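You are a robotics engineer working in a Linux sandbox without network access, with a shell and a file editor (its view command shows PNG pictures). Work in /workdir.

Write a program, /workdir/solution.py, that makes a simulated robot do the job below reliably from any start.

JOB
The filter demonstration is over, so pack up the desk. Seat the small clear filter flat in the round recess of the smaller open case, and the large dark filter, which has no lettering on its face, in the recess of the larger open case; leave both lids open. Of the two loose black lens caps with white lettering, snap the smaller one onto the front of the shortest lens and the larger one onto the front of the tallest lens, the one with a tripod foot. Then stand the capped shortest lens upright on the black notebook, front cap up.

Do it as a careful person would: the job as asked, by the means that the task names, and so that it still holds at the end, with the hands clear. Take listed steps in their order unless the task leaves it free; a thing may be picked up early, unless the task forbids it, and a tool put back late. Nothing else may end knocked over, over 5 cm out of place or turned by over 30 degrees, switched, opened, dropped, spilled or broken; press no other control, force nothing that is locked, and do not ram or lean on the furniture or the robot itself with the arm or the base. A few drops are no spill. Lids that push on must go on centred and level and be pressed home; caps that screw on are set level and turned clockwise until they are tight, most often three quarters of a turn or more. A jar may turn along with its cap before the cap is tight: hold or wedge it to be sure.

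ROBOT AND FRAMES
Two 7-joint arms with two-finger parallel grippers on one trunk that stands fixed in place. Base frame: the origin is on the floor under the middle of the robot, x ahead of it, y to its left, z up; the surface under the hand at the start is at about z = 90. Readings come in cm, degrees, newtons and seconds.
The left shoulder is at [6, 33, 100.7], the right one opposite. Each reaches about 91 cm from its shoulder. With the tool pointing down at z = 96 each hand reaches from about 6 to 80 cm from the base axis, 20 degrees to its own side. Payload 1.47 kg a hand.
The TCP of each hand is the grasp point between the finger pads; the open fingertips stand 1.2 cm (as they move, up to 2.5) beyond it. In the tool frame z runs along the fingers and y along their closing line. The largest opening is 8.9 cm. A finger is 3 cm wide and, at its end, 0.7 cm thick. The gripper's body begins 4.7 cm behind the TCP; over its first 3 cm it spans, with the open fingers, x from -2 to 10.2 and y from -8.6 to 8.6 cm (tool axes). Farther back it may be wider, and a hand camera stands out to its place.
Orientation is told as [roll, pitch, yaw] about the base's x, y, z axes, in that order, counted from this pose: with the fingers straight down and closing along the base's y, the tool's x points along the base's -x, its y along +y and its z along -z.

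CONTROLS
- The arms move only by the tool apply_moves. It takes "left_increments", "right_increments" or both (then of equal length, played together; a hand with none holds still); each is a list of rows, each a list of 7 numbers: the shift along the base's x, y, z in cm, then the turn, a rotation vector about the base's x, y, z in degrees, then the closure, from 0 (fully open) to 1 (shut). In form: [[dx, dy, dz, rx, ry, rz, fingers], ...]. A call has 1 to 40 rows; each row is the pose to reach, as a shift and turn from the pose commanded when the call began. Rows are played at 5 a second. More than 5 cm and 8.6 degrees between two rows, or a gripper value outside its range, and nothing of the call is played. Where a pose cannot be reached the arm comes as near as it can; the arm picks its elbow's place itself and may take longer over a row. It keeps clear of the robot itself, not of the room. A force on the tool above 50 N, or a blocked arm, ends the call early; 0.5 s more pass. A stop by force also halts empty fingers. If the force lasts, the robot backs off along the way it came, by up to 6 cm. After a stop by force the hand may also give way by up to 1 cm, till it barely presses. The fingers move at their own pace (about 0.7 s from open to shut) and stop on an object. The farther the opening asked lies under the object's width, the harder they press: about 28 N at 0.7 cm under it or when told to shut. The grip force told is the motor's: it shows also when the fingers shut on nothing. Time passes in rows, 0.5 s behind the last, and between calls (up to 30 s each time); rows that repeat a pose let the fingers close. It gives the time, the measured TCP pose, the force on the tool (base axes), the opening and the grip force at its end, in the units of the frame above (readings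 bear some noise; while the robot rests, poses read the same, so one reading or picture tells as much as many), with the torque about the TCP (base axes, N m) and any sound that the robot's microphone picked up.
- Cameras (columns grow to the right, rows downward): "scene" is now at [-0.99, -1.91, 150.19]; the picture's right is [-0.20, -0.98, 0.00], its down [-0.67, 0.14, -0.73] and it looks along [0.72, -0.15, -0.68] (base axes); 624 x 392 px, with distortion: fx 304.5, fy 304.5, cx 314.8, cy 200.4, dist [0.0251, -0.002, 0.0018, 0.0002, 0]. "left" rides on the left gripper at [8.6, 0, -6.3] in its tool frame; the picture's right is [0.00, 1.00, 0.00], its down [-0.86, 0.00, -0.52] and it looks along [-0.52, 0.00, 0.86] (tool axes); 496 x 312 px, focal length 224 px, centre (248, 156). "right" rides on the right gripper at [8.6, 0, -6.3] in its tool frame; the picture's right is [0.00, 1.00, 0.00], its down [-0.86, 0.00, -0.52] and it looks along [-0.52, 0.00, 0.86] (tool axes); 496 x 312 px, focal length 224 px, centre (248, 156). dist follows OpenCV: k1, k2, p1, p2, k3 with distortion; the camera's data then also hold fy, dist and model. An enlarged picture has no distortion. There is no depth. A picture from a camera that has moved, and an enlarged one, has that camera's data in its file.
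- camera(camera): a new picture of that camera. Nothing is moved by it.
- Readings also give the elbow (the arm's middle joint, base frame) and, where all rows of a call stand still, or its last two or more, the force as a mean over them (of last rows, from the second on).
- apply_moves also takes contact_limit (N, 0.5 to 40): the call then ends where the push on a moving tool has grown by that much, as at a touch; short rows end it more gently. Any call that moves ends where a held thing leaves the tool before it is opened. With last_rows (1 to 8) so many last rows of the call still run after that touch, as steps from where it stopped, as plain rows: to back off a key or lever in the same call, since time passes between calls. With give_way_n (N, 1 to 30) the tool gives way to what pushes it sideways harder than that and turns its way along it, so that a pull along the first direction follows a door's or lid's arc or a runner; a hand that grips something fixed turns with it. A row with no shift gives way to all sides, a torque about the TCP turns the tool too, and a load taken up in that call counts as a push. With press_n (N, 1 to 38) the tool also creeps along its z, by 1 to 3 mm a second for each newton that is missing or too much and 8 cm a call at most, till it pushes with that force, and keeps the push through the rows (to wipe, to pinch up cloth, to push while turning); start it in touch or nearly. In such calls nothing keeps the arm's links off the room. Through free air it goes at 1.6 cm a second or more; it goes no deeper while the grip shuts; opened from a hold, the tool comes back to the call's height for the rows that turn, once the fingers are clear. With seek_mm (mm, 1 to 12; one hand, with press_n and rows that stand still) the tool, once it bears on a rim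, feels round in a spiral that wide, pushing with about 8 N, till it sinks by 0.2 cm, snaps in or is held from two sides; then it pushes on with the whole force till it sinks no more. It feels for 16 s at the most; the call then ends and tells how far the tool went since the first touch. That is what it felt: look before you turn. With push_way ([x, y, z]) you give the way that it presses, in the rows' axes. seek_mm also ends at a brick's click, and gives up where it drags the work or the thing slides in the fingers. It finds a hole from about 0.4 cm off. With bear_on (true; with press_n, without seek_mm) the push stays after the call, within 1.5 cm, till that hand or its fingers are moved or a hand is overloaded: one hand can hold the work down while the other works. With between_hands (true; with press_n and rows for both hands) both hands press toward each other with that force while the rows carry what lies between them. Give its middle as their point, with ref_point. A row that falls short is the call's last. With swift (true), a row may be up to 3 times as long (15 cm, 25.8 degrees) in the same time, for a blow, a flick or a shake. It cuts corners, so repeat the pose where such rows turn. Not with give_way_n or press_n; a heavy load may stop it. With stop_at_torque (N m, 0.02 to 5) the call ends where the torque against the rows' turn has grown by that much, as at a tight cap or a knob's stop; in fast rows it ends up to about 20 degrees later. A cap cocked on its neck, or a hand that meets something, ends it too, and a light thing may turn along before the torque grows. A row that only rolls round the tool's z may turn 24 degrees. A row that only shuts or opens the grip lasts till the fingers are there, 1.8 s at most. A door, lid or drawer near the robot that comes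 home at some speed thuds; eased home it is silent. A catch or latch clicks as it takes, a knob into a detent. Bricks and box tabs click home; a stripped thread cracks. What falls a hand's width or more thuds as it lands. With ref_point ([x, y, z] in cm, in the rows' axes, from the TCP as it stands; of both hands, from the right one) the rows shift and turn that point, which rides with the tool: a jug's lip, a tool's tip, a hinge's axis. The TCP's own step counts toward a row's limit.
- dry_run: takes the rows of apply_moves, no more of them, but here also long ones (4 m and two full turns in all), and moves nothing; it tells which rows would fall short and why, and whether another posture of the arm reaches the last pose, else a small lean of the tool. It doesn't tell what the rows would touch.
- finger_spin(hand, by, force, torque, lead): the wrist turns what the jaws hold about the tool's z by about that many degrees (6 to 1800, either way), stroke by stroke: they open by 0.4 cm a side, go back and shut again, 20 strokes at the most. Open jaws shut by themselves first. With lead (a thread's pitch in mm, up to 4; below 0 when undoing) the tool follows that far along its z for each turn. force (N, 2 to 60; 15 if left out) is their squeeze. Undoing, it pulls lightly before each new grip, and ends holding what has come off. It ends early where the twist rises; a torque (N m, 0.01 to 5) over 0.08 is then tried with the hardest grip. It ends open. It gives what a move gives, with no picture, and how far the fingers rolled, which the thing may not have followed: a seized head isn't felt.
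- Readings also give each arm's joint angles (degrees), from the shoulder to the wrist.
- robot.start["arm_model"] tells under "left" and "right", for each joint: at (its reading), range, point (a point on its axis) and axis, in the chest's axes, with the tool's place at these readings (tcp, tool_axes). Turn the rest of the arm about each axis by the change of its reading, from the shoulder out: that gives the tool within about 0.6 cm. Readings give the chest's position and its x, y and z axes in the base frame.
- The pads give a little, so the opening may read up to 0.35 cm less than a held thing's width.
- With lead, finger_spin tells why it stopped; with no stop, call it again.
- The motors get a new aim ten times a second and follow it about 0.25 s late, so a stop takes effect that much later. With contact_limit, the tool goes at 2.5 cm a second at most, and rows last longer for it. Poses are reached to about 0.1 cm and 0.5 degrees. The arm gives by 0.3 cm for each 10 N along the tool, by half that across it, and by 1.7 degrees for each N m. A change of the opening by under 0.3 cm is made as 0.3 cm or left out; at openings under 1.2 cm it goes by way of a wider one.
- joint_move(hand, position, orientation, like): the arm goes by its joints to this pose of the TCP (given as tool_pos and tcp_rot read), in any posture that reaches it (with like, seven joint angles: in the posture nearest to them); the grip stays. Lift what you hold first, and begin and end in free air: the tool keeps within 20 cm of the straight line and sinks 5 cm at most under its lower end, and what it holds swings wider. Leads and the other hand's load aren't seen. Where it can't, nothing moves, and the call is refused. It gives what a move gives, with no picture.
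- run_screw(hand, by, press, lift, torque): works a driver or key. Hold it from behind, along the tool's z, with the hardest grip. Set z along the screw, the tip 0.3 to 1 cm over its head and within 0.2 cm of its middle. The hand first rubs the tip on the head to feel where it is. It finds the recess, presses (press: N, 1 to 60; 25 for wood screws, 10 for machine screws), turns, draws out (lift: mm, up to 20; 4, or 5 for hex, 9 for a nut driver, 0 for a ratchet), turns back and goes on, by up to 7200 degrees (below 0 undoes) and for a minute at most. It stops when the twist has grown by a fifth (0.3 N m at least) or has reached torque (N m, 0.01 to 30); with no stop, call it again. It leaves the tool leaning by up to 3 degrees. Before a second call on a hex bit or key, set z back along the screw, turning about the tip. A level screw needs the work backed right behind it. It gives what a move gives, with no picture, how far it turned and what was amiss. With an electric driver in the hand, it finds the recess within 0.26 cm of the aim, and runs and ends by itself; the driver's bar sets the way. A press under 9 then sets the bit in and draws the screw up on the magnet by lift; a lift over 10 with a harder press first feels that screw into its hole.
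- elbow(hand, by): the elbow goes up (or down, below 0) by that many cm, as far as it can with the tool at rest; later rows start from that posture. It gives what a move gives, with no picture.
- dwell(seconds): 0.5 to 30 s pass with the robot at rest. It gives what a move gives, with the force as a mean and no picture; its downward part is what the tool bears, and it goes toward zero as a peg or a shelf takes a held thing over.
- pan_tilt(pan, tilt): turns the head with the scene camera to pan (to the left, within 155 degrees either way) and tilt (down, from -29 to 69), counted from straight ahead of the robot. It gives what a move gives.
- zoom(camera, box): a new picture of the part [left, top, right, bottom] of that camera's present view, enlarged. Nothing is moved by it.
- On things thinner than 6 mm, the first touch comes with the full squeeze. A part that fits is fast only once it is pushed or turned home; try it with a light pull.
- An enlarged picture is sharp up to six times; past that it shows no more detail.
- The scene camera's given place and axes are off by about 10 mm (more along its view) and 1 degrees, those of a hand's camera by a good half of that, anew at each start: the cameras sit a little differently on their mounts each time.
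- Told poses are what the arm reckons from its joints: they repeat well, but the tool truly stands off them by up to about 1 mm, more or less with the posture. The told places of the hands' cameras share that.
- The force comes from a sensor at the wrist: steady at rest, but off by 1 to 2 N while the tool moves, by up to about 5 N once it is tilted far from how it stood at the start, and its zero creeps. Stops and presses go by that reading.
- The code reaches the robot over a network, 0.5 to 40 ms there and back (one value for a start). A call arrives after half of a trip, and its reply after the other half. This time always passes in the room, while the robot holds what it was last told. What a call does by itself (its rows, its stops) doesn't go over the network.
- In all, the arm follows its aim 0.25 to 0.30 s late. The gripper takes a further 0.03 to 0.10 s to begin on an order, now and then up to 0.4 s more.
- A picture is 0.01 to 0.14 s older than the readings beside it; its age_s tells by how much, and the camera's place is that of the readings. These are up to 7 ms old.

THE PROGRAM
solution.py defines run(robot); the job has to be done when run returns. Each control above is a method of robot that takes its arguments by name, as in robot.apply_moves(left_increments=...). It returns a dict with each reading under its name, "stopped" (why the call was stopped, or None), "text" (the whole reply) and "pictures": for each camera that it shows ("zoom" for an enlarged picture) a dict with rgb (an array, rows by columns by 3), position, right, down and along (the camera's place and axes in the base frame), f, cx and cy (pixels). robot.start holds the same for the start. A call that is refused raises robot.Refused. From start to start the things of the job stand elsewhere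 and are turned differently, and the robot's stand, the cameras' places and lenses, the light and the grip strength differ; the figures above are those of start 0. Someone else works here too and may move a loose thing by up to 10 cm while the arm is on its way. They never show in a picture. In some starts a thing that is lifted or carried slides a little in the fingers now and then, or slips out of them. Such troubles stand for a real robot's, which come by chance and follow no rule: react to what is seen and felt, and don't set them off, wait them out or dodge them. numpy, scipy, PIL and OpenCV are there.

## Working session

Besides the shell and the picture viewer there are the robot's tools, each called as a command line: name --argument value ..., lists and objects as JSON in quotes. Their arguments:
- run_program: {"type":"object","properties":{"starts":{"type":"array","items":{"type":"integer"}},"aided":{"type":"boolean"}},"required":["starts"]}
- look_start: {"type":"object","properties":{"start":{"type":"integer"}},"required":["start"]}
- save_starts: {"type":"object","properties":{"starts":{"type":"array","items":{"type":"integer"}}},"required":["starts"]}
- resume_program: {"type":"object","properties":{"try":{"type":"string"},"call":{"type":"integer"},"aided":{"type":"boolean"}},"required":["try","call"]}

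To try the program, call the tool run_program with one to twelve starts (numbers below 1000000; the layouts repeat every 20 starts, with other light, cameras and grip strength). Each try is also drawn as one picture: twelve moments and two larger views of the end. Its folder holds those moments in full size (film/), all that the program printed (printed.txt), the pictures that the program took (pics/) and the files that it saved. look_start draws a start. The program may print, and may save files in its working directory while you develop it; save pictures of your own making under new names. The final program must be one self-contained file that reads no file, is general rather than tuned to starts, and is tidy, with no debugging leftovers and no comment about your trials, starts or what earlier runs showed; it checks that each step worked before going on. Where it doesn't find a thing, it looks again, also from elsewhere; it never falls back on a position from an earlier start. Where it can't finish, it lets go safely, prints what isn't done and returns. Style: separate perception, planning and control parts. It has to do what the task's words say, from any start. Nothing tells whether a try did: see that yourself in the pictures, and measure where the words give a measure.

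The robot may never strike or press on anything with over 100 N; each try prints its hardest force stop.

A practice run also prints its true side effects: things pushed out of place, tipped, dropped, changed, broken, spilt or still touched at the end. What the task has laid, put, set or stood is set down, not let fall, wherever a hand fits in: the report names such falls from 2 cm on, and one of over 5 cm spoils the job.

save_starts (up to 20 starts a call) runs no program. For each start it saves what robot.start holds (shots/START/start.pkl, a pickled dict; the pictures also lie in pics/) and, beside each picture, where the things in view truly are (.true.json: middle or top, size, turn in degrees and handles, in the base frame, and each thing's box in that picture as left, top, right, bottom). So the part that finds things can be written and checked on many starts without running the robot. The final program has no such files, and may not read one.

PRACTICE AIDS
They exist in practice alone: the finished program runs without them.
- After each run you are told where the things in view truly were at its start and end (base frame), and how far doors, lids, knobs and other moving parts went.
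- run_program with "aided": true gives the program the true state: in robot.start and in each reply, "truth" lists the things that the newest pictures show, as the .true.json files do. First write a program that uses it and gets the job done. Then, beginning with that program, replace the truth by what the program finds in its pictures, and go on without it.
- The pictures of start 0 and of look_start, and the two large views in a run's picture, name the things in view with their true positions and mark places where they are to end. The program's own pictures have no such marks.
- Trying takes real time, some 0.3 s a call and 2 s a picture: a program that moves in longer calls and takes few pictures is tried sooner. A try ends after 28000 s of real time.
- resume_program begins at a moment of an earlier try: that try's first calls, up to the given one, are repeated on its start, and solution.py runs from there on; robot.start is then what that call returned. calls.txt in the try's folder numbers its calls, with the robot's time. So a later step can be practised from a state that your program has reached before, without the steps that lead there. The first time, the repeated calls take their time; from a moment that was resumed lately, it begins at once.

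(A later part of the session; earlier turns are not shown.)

```bash
cd /workdir; cat src/c_plan.py
```

```text
# ======================================================================================
# Planning
# ======================================================================================

@dataclass(frozen=True)
class Obstacle:
    """An upright prism over a rectangle with rounded corners (a cylinder where half is zero)."""
    at: np.ndarray
    top: float
    radius: float = 0.0
    half: tuple = (0.0, 0.0)
    yaw: float = 0.0
    margin: float = 0.0

    def plan_distance(self, points):
        local = (points[..., :2] - self.at[:2]) @ about(UP, self.yaw)[:2, :2]
        beyond = np.abs(local) - self.half
        return np.linalg.norm(np.maximum(beyond, 0), axis=-1) + np.minimum(beyond.max(-1), 0) - self.radius

    def distance(self, points):
        side, above = self.plan_distance(points), points[..., 2] - self.top
        outside = np.hypot(np.maximum(side, 0), np.maximum(above, 0))
        return outside + np.minimum(np.maximum(side, above), 0) - self.margin


def obstacles_of(thing):
    """Prisms around a thing, grown by the doubt about its place."""
    (a, b), base = thing.half, thing.at[2] - thing.rest_height

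    def prism(x, y, top, radius=0.0, half=(0.0, 0.0)):
        middle = thing.offset(x, y)
        slope = norm(thing.up[:2]) * (radius + max(half)) - (middle - thing.at) @ thing.up
        return Obstacle(middle, base + top + slope, radius + thing.doubt, half, thing.yaw)

    if thing.kind == "case":
        return [prism(0, 0, 0.7, half=(a, b)), prism(1.5 * a, 0, 1.15, half=(a / 2 + 0.15, b)),
                prism(2.5 * a, 0, 1.5, half=(a / 2, b))]
    if thing.kind == "book":
        return [prism(0, 0, thing.shape.height, half=(a, b))]
    prisms = [prism(0, 0, thing.shape.height + CAP_HEIGHT * (thing.kind == "lens"), thing.shape.radius)]
    if thing.shape is TALL_LENS:
        prisms += [prism(5.6, 0, 8.2, 0.2, (2.1, 1.1)), prism(7.4, 0, 14.1, 0.2, (0.3, 1.8)), prism(0, 4.6, 8.0, 0.9)]
    return prisms


def footprint(thing):
    """Points that cover what a flat thing takes up on the desk."""
    if thing.kind != "case":
        return np.vstack([thing.at + share * thing.shape.radius * heading_ring(24) for share in (0.5, 1)])
    a, b = thing.half
    return thing.box(np.linspace(-a, 3 * a, 21), np.linspace(-b, b, 9), [0])


def clearance(balls, obstacles):
    """The least gap between balls (rows of x, y, z, radius) and obstacles."""
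    return min((float((o.distance(balls[:, :3]) - balls[:, 3]).min()) for o in obstacles), default=99.0)


def finger_balls(gap):
    """The fingers and their links as balls in the tool frame."""
    tip, balls = tip_reach(gap), []
    for side in (-1, 1):
        pad = gap / 2
        for x in (-1.2, -0.4, 0.4, 1.2):
            balls.append((x, side * (pad + 0.35), tip - 0.35, 0.4))
        for x in (-0.85, 0.0, 0.85):
            balls += [(x, side * (pad + 0.7), tip - back, 0.75) for back in (1.6, 2.6, 3.6)]
        for x in (-0.5, 0.5):
            balls += [(x, side * (pad + 1.2), tip - 4.5, 1.0), (x, side * (pad + 2.4), tip - 6.1, 1.1)]
        balls += [(0.0, side * min(7.7, pad + 3.8), tip - 7.6, 1.1), (0.0, side * 6.0, -7.7, 1.1)]
    return np.array(balls)


PALM_BALLS = np.array(
    [(x, y, -5.4, 0.9) for x in (-1.2, 0.5, 2.2) for y in (-4.3, -2.2, 0, 2.2, 4.3)]
    + [(x, y, z, 1.3) for z, xs in ((-7.5, (-1.3, 2.1)), (-10, (-1.8, 2.3)), (-12.5, (-2.2, 2.5)))
       for x in xs for y in (-3.9, -2, 0, 2, 3.9)]
    + [(-4.5, y, z, 1.3) for y in (-2, 0, 2) for z in (-9.1, -11)]
    + [(9.3, 0, -7.8, 2.2), (7.0, 0, -10.3, 0.9), (5.0, 0, -11.5, 0.9), (0, 4.6, -16.3, 1.2)]
    + [(0, 0, z, 3.9) for z in (-13, -15.5, -18, -21, -24.5)])


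def hand_balls(pose, gap, extra=()):
    local = np.vstack([finger_balls(gap), PALM_BALLS, np.reshape(extra, (-1, 4))])
    return np.column_stack([pose.at + local[:, :3] @ pose.axes.T, local[:, 3]])


@dataclass(frozen=True)
class Grip:
    """Where a thing sits in the hand: the middle of its underside and its up, both in the tool frame."""
    at: np.ndarray
    up: np.ndarray
    tips: float
    lean: float

    @classmethod
    def planned(cls, gap, tips, lean=0.0):
        """The fingers lean about their closing line, and their lowest corner is so high above the underside."""
        up = np.array([np.sin(np.radians(lean)), 0, -np.cos(np.radians(lean))])
        contact = np.array([-np.clip(lean / 10, -0.9, 0.9), 0, tip_reach(gap)])
        corner = np.array([-1.5 * np.sign(lean), 0, tip_reach(gap)])
        return cls(contact + ((corner - contact) @ up - tips) * up, up, tips, lean)

    def taken(self, pose, at, up):
        """The grip on a thing at a given place; the fingers centre it between them."""
        return replace(self, at=(at - pose.at) @ pose.axes * [1, 0, 1], up=up @ pose.axes)

    def thing_at(self, pose):
        return pose.at + pose.axes @ self.at, pose.axes @ self.up

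    def tool_pose(self, at, up, yaw):
        """The tool pose with a given yaw that brings the thing to a place."""
        pose = Pose(at, yaw, up)
        for _ in range(6):
            pose = replace(pose, up=unit(pose.up + up - pose.axes @ self.up))
        return pose.shifted(-pose.axes @ self.at)

    def balls(self, shape):
        """The held thing as balls in the tool frame."""
        across = np.cross([0, 1, 0], self.up)
        disc = heading_ring(20) @ [across, np.cross(self.up, across), self.up]
        return np.array([(*(self.at + z * self.up + (shape.radius - 0.3) * spoke), 0.4)
                         for z in np.arange(0.4, shape.height, 1.5) for spoke in disc])


class Kinematics:
    """One arm's joints, and the posture that it takes by itself along a row of tool poses."""
    LEAST_ELBOW = 33.0
    JOINT_MARGIN = 4.0

    def __init__(self, model, chest, chest_axes):
        self.chest, self.chest_axes = np.array(chest, float), np.array(chest_axes, float).T
        self.zero = np.array(model["at"], float)
        self.points = np.array(model["point"], float)
        self.axes = np.array([unit(a) for a in model["axis"]])
        self.tcp, self.tool_axes = np.array(model["tcp"], float), np.array(model["tool_axes"], float).T
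        self.limits = np.array(model["range"], float) + [self.JOINT_MARGIN, -self.JOINT_MARGIN]
        self.limits[3, 0] = self.LEAST_ELBOW
        self.shoulder = self.chest + self.chest_axes @ self.points[0]
        self.sense = float(np.sign(self.axes[0, 2]))

    def forward(self, joints):
        turn, shift = self.chest_axes, self.chest
        points, axes = np.empty((7, 3)), np.empty((7, 3))
        for i in range(7):
            points[i], axes[i] = turn @ self.points[i] + shift, turn @ self.axes[i]
            turn = turn @ about(self.axes[i], joints[i] - self.zero[i])
            shift = points[i] - turn @ self.points[i]
        return points, axes, turn @ self.tcp + shift, turn @ self.tool_axes

    def solve(self, joints, pose, rounds=12):
        """The joint angles for a pose that are reached with the least change, or None."""
        joints, goal = np.array(joints, float), pose.axes
        for _ in range(rounds):
            points, axes, tcp, tool = self.forward(joints)
            error = np.r_[(pose.at - tcp) / 30, np.cross(tool.T, goal.T).sum(0) / 2]
            if np.abs(error).max() < 1e-3:
                inside = (joints >= self.limits[:, 0]).all() and (joints <= self.limits[:, 1]).all()
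                return joints if inside else None
            jacobian = np.vstack([np.cross(axes, tcp - points).T / 30, axes.T])
            change = jacobian.T @ np.linalg.solve(jacobian @ jacobian.T + 1e-4 * np.eye(6), error)
            joints += np.degrees(change) * min(1.0, 0.3 / np.abs(change).max())
            if joints[3] < self.LEAST_ELBOW - 15:
                break
        return None

    def plain_yaw(self, at):
        """The yaw at which the last joint stands in the middle of its range."""
        return bearing(at - self.shoulder) + 180.0

    def elbow_up(self, pose):
        """The posture for a pose with the arm in an upright plane, or None."""
        azimuth, spin = bearing(pose.at - self.shoulder), pose.yaw - self.plain_yaw(pose.at)
        return self.solve([self.sense * azimuth, 0, 0, 100, 0, 80, -self.sense * spin], pose, rounds=40)

    def pose_of(self, at, axes, joints):
        up = -axes[:, 2]
        yaw = bearing(leaning(up).T @ -axes[:, 0])
        about_yaw = self.plain_yaw(at) - self.sense * joints[6]
        return Pose(np.array(at, float), about_yaw + wrapped(yaw - about_yaw), up)

    def link_balls(self, joints):
        """Wrist, forearm and upper arm as balls in the base frame."""
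        points, axes, _, tool = self.forward(joints)
        elbow, wrist, flange = points[3], points[5], points[6]
        root = wrist + axes[4] * ((elbow - wrist) @ axes[4])
        neck = flange - 7.0 * tool[:, 2]
        balls = [(*(neck + s * (wrist - neck)), 4.2) for s in (0.33, 0.66)]
        for s in np.linspace(0, 1, 12):
            across = axes[5] if s < 0.5 else axes[3]
            balls += [(*(wrist + s * (root - wrist) + y * across), 4.3 + s) for y in (-3.5, 0, 3.5)]
        balls += [(*(self.shoulder + s * (elbow - self.shoulder)), 8.0) for s in (0.3, 0.65, 1.0)]
        return np.array(balls)

    def room_along(self, joints, poses, gap, obstacles, load=(), enough=-99.0):
        """The least clearance along poses and the last posture; (-99, None) where they are out of reach."""
        room = 99.0
        column = [Obstacle(self.shoulder, self.shoulder[2] + 6, 8.0)]
        for pose in poses:
            joints = self.solve(joints, pose)
            if joints is None:
                return -99.0, None
            hand = hand_balls(pose, gap, load)
            room = min(room, clearance(np.vstack([hand, self.link_balls(joints)]), obstacles),
                       clearance(hand, column))
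            if room < enough:
                return room, None
        return room, joints


HOVER = 3.4
TOUCH_GAP = 2.5
RELEASE = 0.5
MOST_SLIDE = 4.2
GOOD_ACCESS = 3.4
TIP_HEIGHT = {"clear filter": 0.38, "dark filter": 0.38, "cap": 0.4, "lens": 4.45}
PLAY = {"case": 0.1, "lens": 0.2}


def planned_grip(thing, lean=0.0):
    return Grip.planned(thing.width, TIP_HEIGHT[thing.kind] - abs(lean) / 200, lean)


def open_gap(thing):
    return min(FULL_GAP, thing.width + 1.4)


def seat_of(host):
    """Where the underside of a thing belongs on its host, and which way is up there."""
    height = {"case": 0.0, "lens": host.shape.height - CAP_SKIRT, "book": host.shape.height}[host.kind]
    return host.at + height * host.up, host.up


@dataclass(frozen=True)
class Station:
    """A tool pose at which the fingers work, and how good it is."""
    merit: float
    grip: Grip
    pose: Pose


class Planner:
    """Chooses from where one hand looks, how it takes hold and which way it travels."""
    LEAST_ROOM = 0.7
    TRAVEL_ROOM = 2.0

    def __init__(self, kinematics, desk, view_from):
        self.kinematics, self.desk, self.view_from = kinematics, desk, view_from

    def tall(self, *without):
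        return [o for t in self.desk.present(*without) if t.kind == "lens" for o in obstacles_of(t)]

    def low(self, *without):
        return [o for t in self.desk.present(*without) if t.kind != "lens" and not t.host for o in obstacles_of(t)]

    def distance(self, at):
        return norm(flat(at - self.kinematics.shoulder))

    def station(self, grip, at, up, gap, without, yaw=None, turn_cost=0.003, extra=()):
        """The best way to bring a grip to a place (and on by the extra shifts), or None where there is no room.

        The fingers keep off the things that are not left out; they may come down on a lid if need be."""
        tall, low, plain = self.tall(*without), self.low(*without), self.kinematics.plain_yaw(at)
        lids = [o for thing in without if thing.kind == "case" for o in obstacles_of(thing)[1:]]
        yaw, stretch, options = plain if yaw is None else yaw, max(0.0, self.distance(at) - 55) / 30, []
        for spin in range(-160, 161, 10):
            pose = grip.tool_pose(at, up, plain + spin)
            poses = [pose] + [pose.shifted(shift) for shift in extra]
            balls = np.vstack([hand_balls(p, gap) for p in poses])
            room, beside = clearance(balls, tall), clearance(balls, low)
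            if room >= self.LEAST_ROOM and beside >= 0:
                merit = min(room, 3.0) - stretch + 2 * min(beside, 0.6) + 4 * np.clip(clearance(balls, lids), -0.2, 0.05)
                options.append((merit - abs(spin) / 400 - turn_cost * abs(pose.yaw - yaw), poses))
        for merit, poses in sorted(options, key=lambda option: -option[0]):
            joints = self.kinematics.elbow_up(poses[0])
            poses = poses + [poses[0].raised(HOVER / 2), poses[0].raised(HOVER)]
            if joints is not None and self.kinematics.room_along(joints, poses, gap, tall)[0] >= self.LEAST_ROOM:
                return Station(merit, grip, poses[0])
        return None

    def pick_station(self, thing, lean, yaw=None, turn_cost=0.003):
        return self.station(planned_grip(thing, lean), thing.at, thing.up, open_gap(thing), [thing], yaw, turn_cost)

    def put_station(self, thing, grip, host, yaw=None):
        """A lens is held by a ring that turns, so it is best not turned on the way."""
        at, up = seat_of(host)
        inward = unit(flat(self.kinematics.shoulder - at))
        stations = (self.station(grip, at + nearer * inward, up, thing.width + RELEASE, [thing, host], yaw,
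                                 0.1 if thing.kind == "lens" else 0.003)
                    for nearer in ((0, 1.5, 3) if host.kind == "book" else (0,)))
        return next(filter(None, stations), None)

    def transfer(self, thing, host, lean):
        """The station for picking up a thing that lets it be put on its host, with the merit of both, or None."""
        pick = self.pick_station(thing, lean)
        put = pick and self.put_station(thing, pick.grip, host, pick.pose.yaw)
        if put and thing.kind == "lens":
            pick = self.pick_station(thing, lean, put.pose.yaw, 0.1)
        return put and replace(pick, merit=min(pick.merit, put.merit))

    def viewpoints(self, thing, yaw, gap, load=(), heights=(7, 11, 17, 25), margin=1.5):
        """Tool poses from which the camera has a thing in plain view; those near a yaw and a height come first."""
        plain, tall = self.kinematics.plain_yaw(thing.top), self.tall()
        outline = thing.top + (thing.shape.radius + margin) * heading_ring(16)
        yaw = plain + np.clip(yaw - plain, -160, 160)
        options = [(abs(turn) / 25 + rank + abs(x + 2) / 6 + abs(y) / 5 + lean / 8, yaw + turn, height, x, y, lean)
                   for turn in range(-320, 321, 20) if abs(yaw + turn - plain) <= 160
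                   for rank, height in enumerate(heights) for x in (-2, -7, 4) for y in (0, -6, 6)
                   for lean in ((0,) if len(load) else (0, 20))]
        for _, yaw, height, x, y, lean in sorted(options):
            up = self.leaning_out(thing.top, lean)
            pose = Pose(thing.top + height * up, yaw, up)
            pose = pose.shifted(pose.axes @ [x, y, 0])
            balls, view = hand_balls(pose, gap, load), self.view_from(pose)
            if clearance(balls, tall) < self.TRAVEL_ROOM or not view.shows(outline):
                continue
            rays = view.at + np.linspace(0.15, 0.97, 16)[:, None, None] * (outline - view.at)
            hidden = (np.linalg.norm(rays[..., None, :] - balls[:, :3], axis=-1) < balls[:, 3] + 0.1).any(-1)
            hidden |= np.any([o.distance(rays) < 0 for o in self.tall(thing)], axis=0)
            if hidden.any(0).mean() < 0.3 and self.kinematics.elbow_up(pose) is not None:
                yield pose

    def leaning_out(self, at, lean):
        return unit(UP - np.tan(np.radians(lean)) * unit(flat(at - self.kinematics.shoulder)))

    def high_pose(self, at, height=34.0, lean=0.0, farthest=45.0):
        """A pose well above everything, in the direction of a place; leaning out, the camera looks straight down."""
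        shoulder = self.kinematics.shoulder
        out = unit(flat(at - shoulder))
        at = flat(shoulder) + out * np.clip(self.distance(at) - 5, 27, farthest) + (self.desk.height + height) * UP
        return Pose(at, self.kinematics.plain_yaw(at), self.leaning_out(at, lean))

    def within_reach(self, pose):
        inward = unit(flat(self.kinematics.shoulder - pose.at))
        drawn_in = (pose.shifted(step * inward) for step in range(0, 30, 3))
        return next((p for p in drawn_in if self.kinematics.elbow_up(p) is not None), pose)

    def routes(self, start, goal, loaded):
        """Ways between two poses in the order of preference.  What is carried stays low, an empty hand goes high."""
        short = norm(flat(goal.at - start.at)) < 10
        least = self.desk.height + (0 if loaded or short else 11.0)

        def over(z):
            return [self.within_reach(start.at_height(z)), self.within_reach(goal.at_height(z)), goal]

        level = max(start.at[2], goal.at[2], least)
        yield over(level)
        if not loaded:
            yield over(max(level, self.desk.height + 28))
        first, last = (self.within_reach(p.at_height(max(p.at[2], least))) for p in (start, goal))
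        vias = [end.at + r * spoke for end in (start, goal) for r in (5, 10, 16, 24) for spoke in heading_ring(12)]
        for via in sorted(vias, key=lambda at: norm(flat(at - start.at)) + norm(flat(at - goal.at))):
            yield [first, replace(first, at=via).at_height(first.at[2]), replace(last, at=via).at_height(last.at[2]),
                   last, goal]
        yield over(max(level, self.desk.height + 29))

    def route(self, joints, start, goal, gap, load=()):
        """Waypoints that keep clear of the lenses, or come no nearer to one than the two ends are; or None."""
        postures = [posture for posture in (joints, self.kinematics.elbow_up(goal)) if posture is not None]
        ends = np.vstack([hand_balls(pose, gap, load) for pose in (start, goal)]
                         + [self.kinematics.link_balls(posture) for posture in postures])
        tall = [replace(o, margin=min(self.TRAVEL_ROOM, clearance(ends, [o]) - 0.2)) for o in self.tall()]
        for waypoints in self.routes(start, goal, len(load) > 0):
            poses = between(start, waypoints, 2.0, 8.0)
            if all(clearance(hand_balls(pose, gap, load), tall) >= 0 for pose in poses):
                if self.kinematics.room_along(joints, poses, gap, tall, load, 0.0)[0] >= 0:
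                    return waypoints
        return None

    def bare_stations(self, grip, gap, near, radius, yaw=None, turn_cost=0.003, shun=()):
        """Stations at places in the last wide picture with nothing but desk around them, the nearest first."""
        known = self.tall() + self.low() + list(shun)
        around = np.vstack([share * radius * heading_ring(16) for share in (0.3, 0.7, 1)])
        for at in sorted(self.desk.search.places(2.0, near, 40.0), key=lambda place: norm(flat(place - near))):
            if 25 < self.distance(at) < 62 and min(o.plan_distance(at) for o in known) > radius \
                    and self.desk.cluttered(at + around).max() < 0.5:
                station = self.station(grip, at, UP, gap, [], yaw, turn_cost)
                if station and station.merit > 3:
                    yield station

    def slide_station(self, case, shift):
        """The fingertips stand in the recess; they lean where they must."""
        stations = (self.station(Grip.planned(TOUCH_GAP, 0.0, lean), case.at, UP, TOUCH_GAP, [case],
                                 extra=(shift / 2, shift)) for lean in (0, -15, 15, -30, 30))
        return max(filter(None, stations), key=lambda s: s.merit - abs(s.grip.lean) / 15, default=None)


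def room_around(desk, thing):
    """The least gap between a flat thing's footprint and each other thing's."""
    points = footprint(thing)
    return np.array([min(o.plan_distance(points).min() + other.doubt
                         for o in obstacles_of(other)[:1 if other.kind == "lens" else None])
                     for other in desk.standing(thing)])


def helpful_slides(desk, planners, case, disc):
    """Shifts that give a case more room, to lie flat or for the hand, as (gain, shift), the best first.

    It stays within a few cm of where it was and bumps into nothing."""
    crowded = not all(desk.lies_flat(other) for other in desk.standing() if other.kind == "case")

    def worth(moved):
        stations = [planner.put_station(disc, planned_grip(disc), moved) for planner in planners]
        access = max((min(station.merit, GOOD_ACCESS) for station in stations if station), default=-2.0)
        return access + crowded * min(room_around(desk, moved).min(), 2.0)

    now, least, options = worth(case), np.minimum(room_around(desk, case) - 0.1, 0.4), []
    if now > GOOD_ACCESS - 0.6 and not crowded:
        return []
    for length, way in product((1.5, 3.0, MOST_SLIDE), heading_ring(16)):
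        shift = length * way
        path = [replace(case, at=case.at + share * shift) for share in (0.5, 1.0)]
        if norm(case.slid + shift) < MOST_SLIDE + 0.01 and all((room_around(desk, p) >= least).all() for p in path) \
                and desk.cluttered(footprint(path[-1])).mean() < 0.1:
            options.append((worth(path[-1]) - now - 0.05 * length, shift))
    return sorted((option for option in options if option[0] > 0.25), key=lambda option: -option[0])
```

```bash
cd /workdir; cat src/d_control.py src/f_job.py
```

```text
# ======================================================================================
# Control
# ======================================================================================

class Trouble(Exception):
    """A step went wrong; the job looks again and repeats it."""


class Moved(Trouble):
    """A thing is no longer where it was measured."""


class Link:
    """The robot's calls, with the newest readings and the sounds heard since they were last asked for."""

    def __init__(self, robot):
        self.robot, self.reading, self.sounds = robot, dict(robot.start), []

    def call(self, name, **arguments):
        try:
            reply = getattr(self.robot, name)(**arguments)
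        except self.robot.Refused as refusal:
            raise Trouble(f"{name} was refused: {refusal}") from None
        self.reading.update(reply)
        if reply.get("heard"):
            self.sounds.append(str(reply["heard"]))
        return reply

    def heard(self):
        sounds, self.sounds = " ".join(self.sounds), []
        return sounds


class Arm:
    """Moves one arm.  Keeps the commanded pose (aim), since rows count from it."""
    ROWS_A_CALL = 20

    def __init__(self, link, side):
        self.link, self.side = link, side
        start = link.reading
        self.kinematics = Kinematics(start["arm_model"][side], start["chest position"], start["chest axes"])
        self.aim, self.opening = self.pose, FULL_GAP
        self.dither = np.random.default_rng(0)

    def read(self, name):
        return np.array(self.link.reading[f"{self.side}_{name}"], float)

    @property
    def joints(self):
        return self.read("joint angles")

    @property
    def gap(self):
        return float(self.read("finger_gap"))

    @property
    def gripping(self):
        return self.gap > self.opening + 0.2

    @property
    def pose(self):
        axes = Rotation.from_euler("xyz", self.read("tcp_rot"), degrees=True).as_matrix() @ TOOL_DOWN
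        return self.kinematics.pose_of(self.read("tool_pos"), axes, self.joints)

    def play(self, poses, **options):
        """Runs through poses; tells why it stopped, or None."""
        closure = float(np.clip(1 - self.opening / FULL_GAP, 0, 1))
        for first in range(0, len(poses), self.ROWS_A_CALL):
            part, back = poses[first:first + self.ROWS_A_CALL], self.aim.axes.T
            rows = [[*map(float, p.at - self.aim.at),
                     *map(float, Rotation.from_matrix(p.axes @ back).as_rotvec(degrees=True)), closure] for p in part]
            reply = self.link.call("apply_moves", **{f"{self.side}_increments": rows}, **options)
            self.aim, pose = part[-1], self.pose
            if reply["stopped"] or norm(pose.at - self.aim.at) > 0.2:
                self.aim = pose if norm(pose.up - self.aim.up) > 0.015 or abs(pose.yaw - self.aim.yaw) > 1 \
                    else replace(self.aim, at=pose.at)
            if reply["stopped"]:
                return reply["stopped"]
        return None

    def move(self, *waypoints, step=4.0, rest=0):
        """Goes through free air."""
        poses = between(self.aim, waypoints, step)
        stopped = self.play(poses + poses[-1:] * rest)
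        if not stopped and norm(self.pose.at - poses[-1].at) > 0.2:
            stopped = self.play(between(self.aim, poses[-1:], min(step, 1.0)))
        if stopped or norm(self.pose.at - poses[-1].at) > 0.5:
            raise Trouble(f"the {self.side} arm did not arrive: {stopped or 'out of reach'}")

    def swing(self, pose, joints):
        """Goes by the joints to a pose in a given posture."""
        angles = Rotation.from_matrix(pose.axes @ TOOL_DOWN).as_euler("xyz", degrees=True)
        try:
            self.link.call("joint_move", hand=self.side, position=[*map(float, pose.at)],
                           orientation=[*map(float, angles)], like=[*map(float, joints)])
        finally:
            self.aim = self.pose
        if norm(self.aim.at - pose.at) > 0.5:
            raise Trouble(f"the {self.side} arm did not arrive")
        self.aim = replace(pose, yaw=self.aim.yaw + wrapped(pose.yaw - self.aim.yaw))

    def set_fingers(self, opening):
        self.opening = min(opening, FULL_GAP)
        self.play([self.aim] * 2)

    def touch(self, goal, force=2.0, step=0.1):
        """Creeps to a pose; tells whether it met something on the way."""
        return bool(self.play(between(self.aim, [goal], step), contact_limit=force))

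    def press(self, force, against, along=np.zeros(3)):
        """Pushes on a surface with a given normal for a moment, and perhaps moves along it meanwhile."""
        goal = self.aim.shifted(along)
        poses = [self.aim] * 3 + between(self.aim, [goal], 0.35) + [goal] * 2
        stopped = self.play(poses, press_n=force, push_way=[*map(float, -against)])
        self.aim = replace(self.aim, at=self.pose.at)
        if stopped:
            raise Trouble(f"the {self.side} arm could not press: {stopped}")

    def settle(self, goal, sideways=0.03, height=0.04):
        """Brings the measured TCP close to the goal.  The joints move in small steps, so the aim is varied."""
        for attempt in range(25):
            error, slack = goal.at - self.pose.at, 1 + attempt / 8
            if norm(error[:2]) <= sideways * slack and abs(error[2]) <= height * slack:
                note("settled", attempt, error.round(2), level=1)
                return
            up = unit(goal.up + flat(self.dither.uniform(-0.005, 0.005, 3)))
            self.play([Pose(goal.at + np.clip(error / 2, -0.05, 0.05), goal.yaw, up)])


class Camera:
    """Takes enlarged pictures; these have no distortion."""

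    def __init__(self, link, name):
        self.link, self.name, self.mount = link, name, Mount()
        self.whole = View(link.reading["pictures"][name], self.mount)

    def zoom(self, points=None):
        """A picture of the part of the view that holds these points, or of all of it."""
        low, high = np.zeros(2), np.array(self.whole.size, float)
        if points is not None:
            pixels = self.whole.project(points)
            middle, half = (pixels.max(0) + pixels.min(0)) / 2, np.ptp(pixels, axis=0) / 2 + 4
            half = np.minimum(np.clip((half / high).max(), 0.06, 0.5) * high, high / 2)
            middle = np.clip(middle, half, high - half)
            low, high = middle - half, middle + half
        box = [*map(int, np.round(np.r_[low, high]))]
        return View(self.link.call("zoom", camera=self.name, box=box)["pictures"]["zoom"], self.mount)


class HandCamera(Camera):
    def __init__(self, link, arm):
        super().__init__(link, arm.side)
        self.arm, pose = arm, arm.pose
        self.offset, self.turn = (self.whole.told_at - pose.at) @ pose.axes, pose.axes.T @ self.whole.told_axes

    def from_pose(self, pose):
        """The whole view's geometry with the tool at a pose."""
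        self.whole.told_at, self.whole.told_axes = pose.at + pose.axes @ self.offset, pose.axes @ self.turn
        return self.whole

    def zoom(self, points=None):
        pose = self.arm.pose
        self.from_pose(pose)
        view = super().zoom(points)
        view.cover(finger_hulls(pose, self.arm.gap))
        return view
# ======================================================================================
# The job
# ======================================================================================

class Job:
    ATTEMPTS = 6
    LOOKOUTS = ((-35, 45), (5, 45), (45, 45), (70, 30), (-10, 30), (-60, 33))
    LEANS = ((0,), (-8, 8), (-14, 14))

    def __init__(self, robot):
        self.link, self.desk = Link(robot), Desk()
        self.head = Camera(self.link, "scene")
        self.hands = [Hand(self.link, side, self.desk) for side in ("left", "right")]

    # ---- finding and measuring ----

    def use(self, hand):
        """Only one hand works at a time; the other waits at its side."""
        for other in self.hands:
            if other is not hand:
                other.park()
        return hand

    def hands_for(self, thing):
        return sorted(self.hands, key=lambda h: h.planner.distance(thing.at) + 5 * h.parked + 12 * (not h.calibrated))

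    def look_with_head(self):
        self.use(None)
        view = self.head.zoom()
        for hand in self.hands:
            arm = hand.arm
            column = [(*(arm.kinematics.shoulder - drop * UP), 8.5) for drop in (0, 8, 16, 24)]
            view.cover(ball_hulls(np.vstack([arm.kinematics.link_balls(arm.joints),
                                             hand_balls(arm.pose, arm.gap)[::3], column])))
        self.desk.take_in(view, 3.5)

    def survey(self, *wanted):
        """Looks where missing things last were, then with the head, then with each hand from several places."""
        def missing():
            return [thing.name for thing in wanted if not thing.found]

        for thing in wanted:
            if thing.lost:
                self.use(self.hands_for(thing)[0]).overview(thing.at)
        if missing():
            self.look_with_head()
        for hand, (outward, farthest) in product(self.hands, self.LOOKOUTS):
            if missing():
                self.use(hand).overview(hand.direction(outward), farthest)
        if missing():
            raise Trouble("not found: " + ", ".join(missing()))

    def ready(self, hand):
        """Puts a hand to work; the first time, its camera is calibrated, on an empty recess if one is near."""
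        self.use(hand)
        if not hand.calibrated:
            def effort(thing):
                return abs(hand.planner.distance(thing.at) - 42) + 10 * self.misses.get(thing.name, 0)

            low = [t for t in self.desk.standing() if t.shape.height < 1 and t.found and not self.desk.filled(t)]
            if not low:
                raise Trouble("there is nothing to calibrate a camera on")
            target = min(low, key=lambda t: effort(t) + {"large case": 0, "small case": 8}.get(t.name, 25))
            level = min(low, key=lambda t: effort(t) + 30 * (t.kind != "cap"))
            hand.overview(target.at)
            if not self.desk.felt:
                self.desk.set_height(hand.feel_desk(target.at))
            self.misses[target.name] = self.misses.get(target.name, 0) + 1
            hand.calibrate(target, level)
            self.misses = {}
        return hand

    def measure(self, thing):
        self.survey(thing)
        first, second = self.hands_for(thing)
        hand = self.ready(second if self.trial % 3 == 2 and second.planner.distance(thing.at) < 68 else first)
        hand.overview(thing.at)
        if thing.kind != "book":
            hand.measure(thing)
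        note("yaw", thing, thing.yaw, level=1)

    # ---- making ready ----

    def get_bearings(self):
        desk = self.desk
        things = [thing for thing in desk.things if thing.name not in ("spare lens", "clear filter")]
        self.survey(*things)
        for hand in self.hands:
            if any(hand is min(self.hands, key=lambda h: h.planner.distance(thing.at)) for thing in things):
                self.ready(hand)
        self.measure(desk["tall lens"])

    def take(self, thing, stations):
        """Picks a thing up with the hand that has the best station, upright if it can; None if there is none."""
        for leans in self.LEANS:
            options = [(station.merit - 0.3 * hand.parked - (not hand.calibrated), hand, station)
                       for hand, lean in product(self.hands, leans) if (station := stations(hand.planner, lean))]
            if options:
                _, hand, station = max(options, key=lambda option: option[0])
                note("plan", thing.name, hand.side, station, level=1)
                self.ready(hand).pick(thing, station)
                return hand
        return None

    def set_aside(self, thing, near):
        hand = self.take(thing, lambda planner, lean: planner.pick_station(thing, lean))
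        if not hand:
            raise Trouble(f"neither hand can take the {thing.name}")
        hand.put_down(near)

    def lay_flat(self, thing):
        """Measures a thing; one that lies on something else is first laid on the bare desk."""
        self.measure(thing)
        if not self.desk.lies_flat(thing):
            self.set_aside(thing, thing.at)
            self.measure(thing)

    def free_cases(self, *pairs):
        """Slides empty cases a little where they lie on one another or leave the hand no room."""
        for _ in range(4):
            for _, case in pairs:
                self.measure(case)
            planners = [hand.planner for hand in self.hands]
            slides = [(gain, case, shift) for disc, case in pairs
                      for gain, shift in helpful_slides(self.desk, planners, case, disc)[:6]]
            for gain, case, shift in sorted(slides, key=lambda slide: -slide[0]):
                options = [(hand, station) for hand in self.hands if (station := hand.planner.slide_station(case, shift))]
                if options:
                    hand, station = max(options, key=lambda option: option[1].merit - abs(option[1].grip.lean) / 15)
                    note("slide", case, shift.round(1), gain, hand.side, station)
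                    self.ready(hand).slide(case, station, shift)
                    break
            else:
                return

    # ---- the steps ----

    def fetch(self, thing, host):
        """Brings a thing down onto its host; gives the hand that holds it there."""
        self.measure(host)
        self.lay_flat(thing)
        hand = self.take(thing, lambda planner, lean: planner.transfer(thing, host, lean))
        if not hand:
            self.set_aside(thing, thing.at + min(15, norm(host.at - thing.at)) * unit(flat(host.at - thing.at)))
            raise Trouble(f"neither hand could take the {thing.name} straight to the {host.name}")
        hand.lower_onto(host, hand.carry_to(host))
        return hand

    def seat(self, disc, case):
        if self.trial:
            self.free_cases((disc, case))
        hand = self.fetch(disc, case)
        hand.let_go(case)
        disc.at = disc.at - 0.1 * disc.up
        riding = hand.feel_riding(disc, case)
        if riding > (0.065 if self.trial < 3 else 0.15):
            hand.take_back(disc)
            raise Trouble(f"the {disc.name} did not lie flat in its recess")
        hand.draw_back()

    def snap_on(self, cap, lens):
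        hand = self.fetch(cap, lens)
        hand.snap(lens)
        hand.let_go(lens)
        hand.draw_back()

    def stand(self, lens, book):
        hand = self.fetch(lens, book)
        hand.let_go(book)
        hand.draw_back()
        top = book.top[2] + lens.shape.height + CAP_HEIGHT
        met = hand.feel_height(flat(lens.at) + top * UP, UP, TOUCH_GAP)
        note("lens top", met)
        hand.draw_back()
        if met is None or abs(met) > 0.3:
            lens.host, lens.lost = None, True
            raise Trouble(f"the {lens.name} does not stand capped on the {book.name}")

    def attempt(self, step, *things):
        """Repeats a step till it works; after any trouble the hands are freed and things are looked at anew."""
        for self.trial in range(self.ATTEMPTS):
            try:
                for hand in self.hands if self.troubled else ():
                    hand.come_free()
                self.troubled = False
                step(*things)
                return True
            except Trouble as trouble:
                print(f"{trouble}; trying again")
                note("TROUBLE", trouble, level=1)
                self.troubled = True
        return False

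    def do(self):
        desk = self.desk
        self.misses, self.troubled = {}, False
        filters = [(desk["clear filter"], desk["small case"]), (desk["dark filter"], desk["large case"])]
        caps = [(desk["small cap"], desk["short lens"]), (desk["large cap"], desk["tall lens"])]
        self.attempt(self.get_bearings)
        for name in ("large cap", "small cap", "dark filter"):
            self.attempt(self.lay_flat, desk[name])
        self.attempt(self.free_cases, *filters)
        for pair in filters:
            self.attempt(self.seat, *pair)
        for pair in caps:
            self.attempt(self.snap_on, *pair)
        if desk["small cap"].host:
            self.attempt(self.stand, desk["short lens"], desk["notebook"])
        self.attempt(self.use, None)
        for thing, host in filters + caps + [(desk["short lens"], desk["notebook"])]:
            if thing.host is not host:
                print(f"Not done: the {thing.name} is not on the {host.name}.")


def run(robot):
    Job(robot).do()
```

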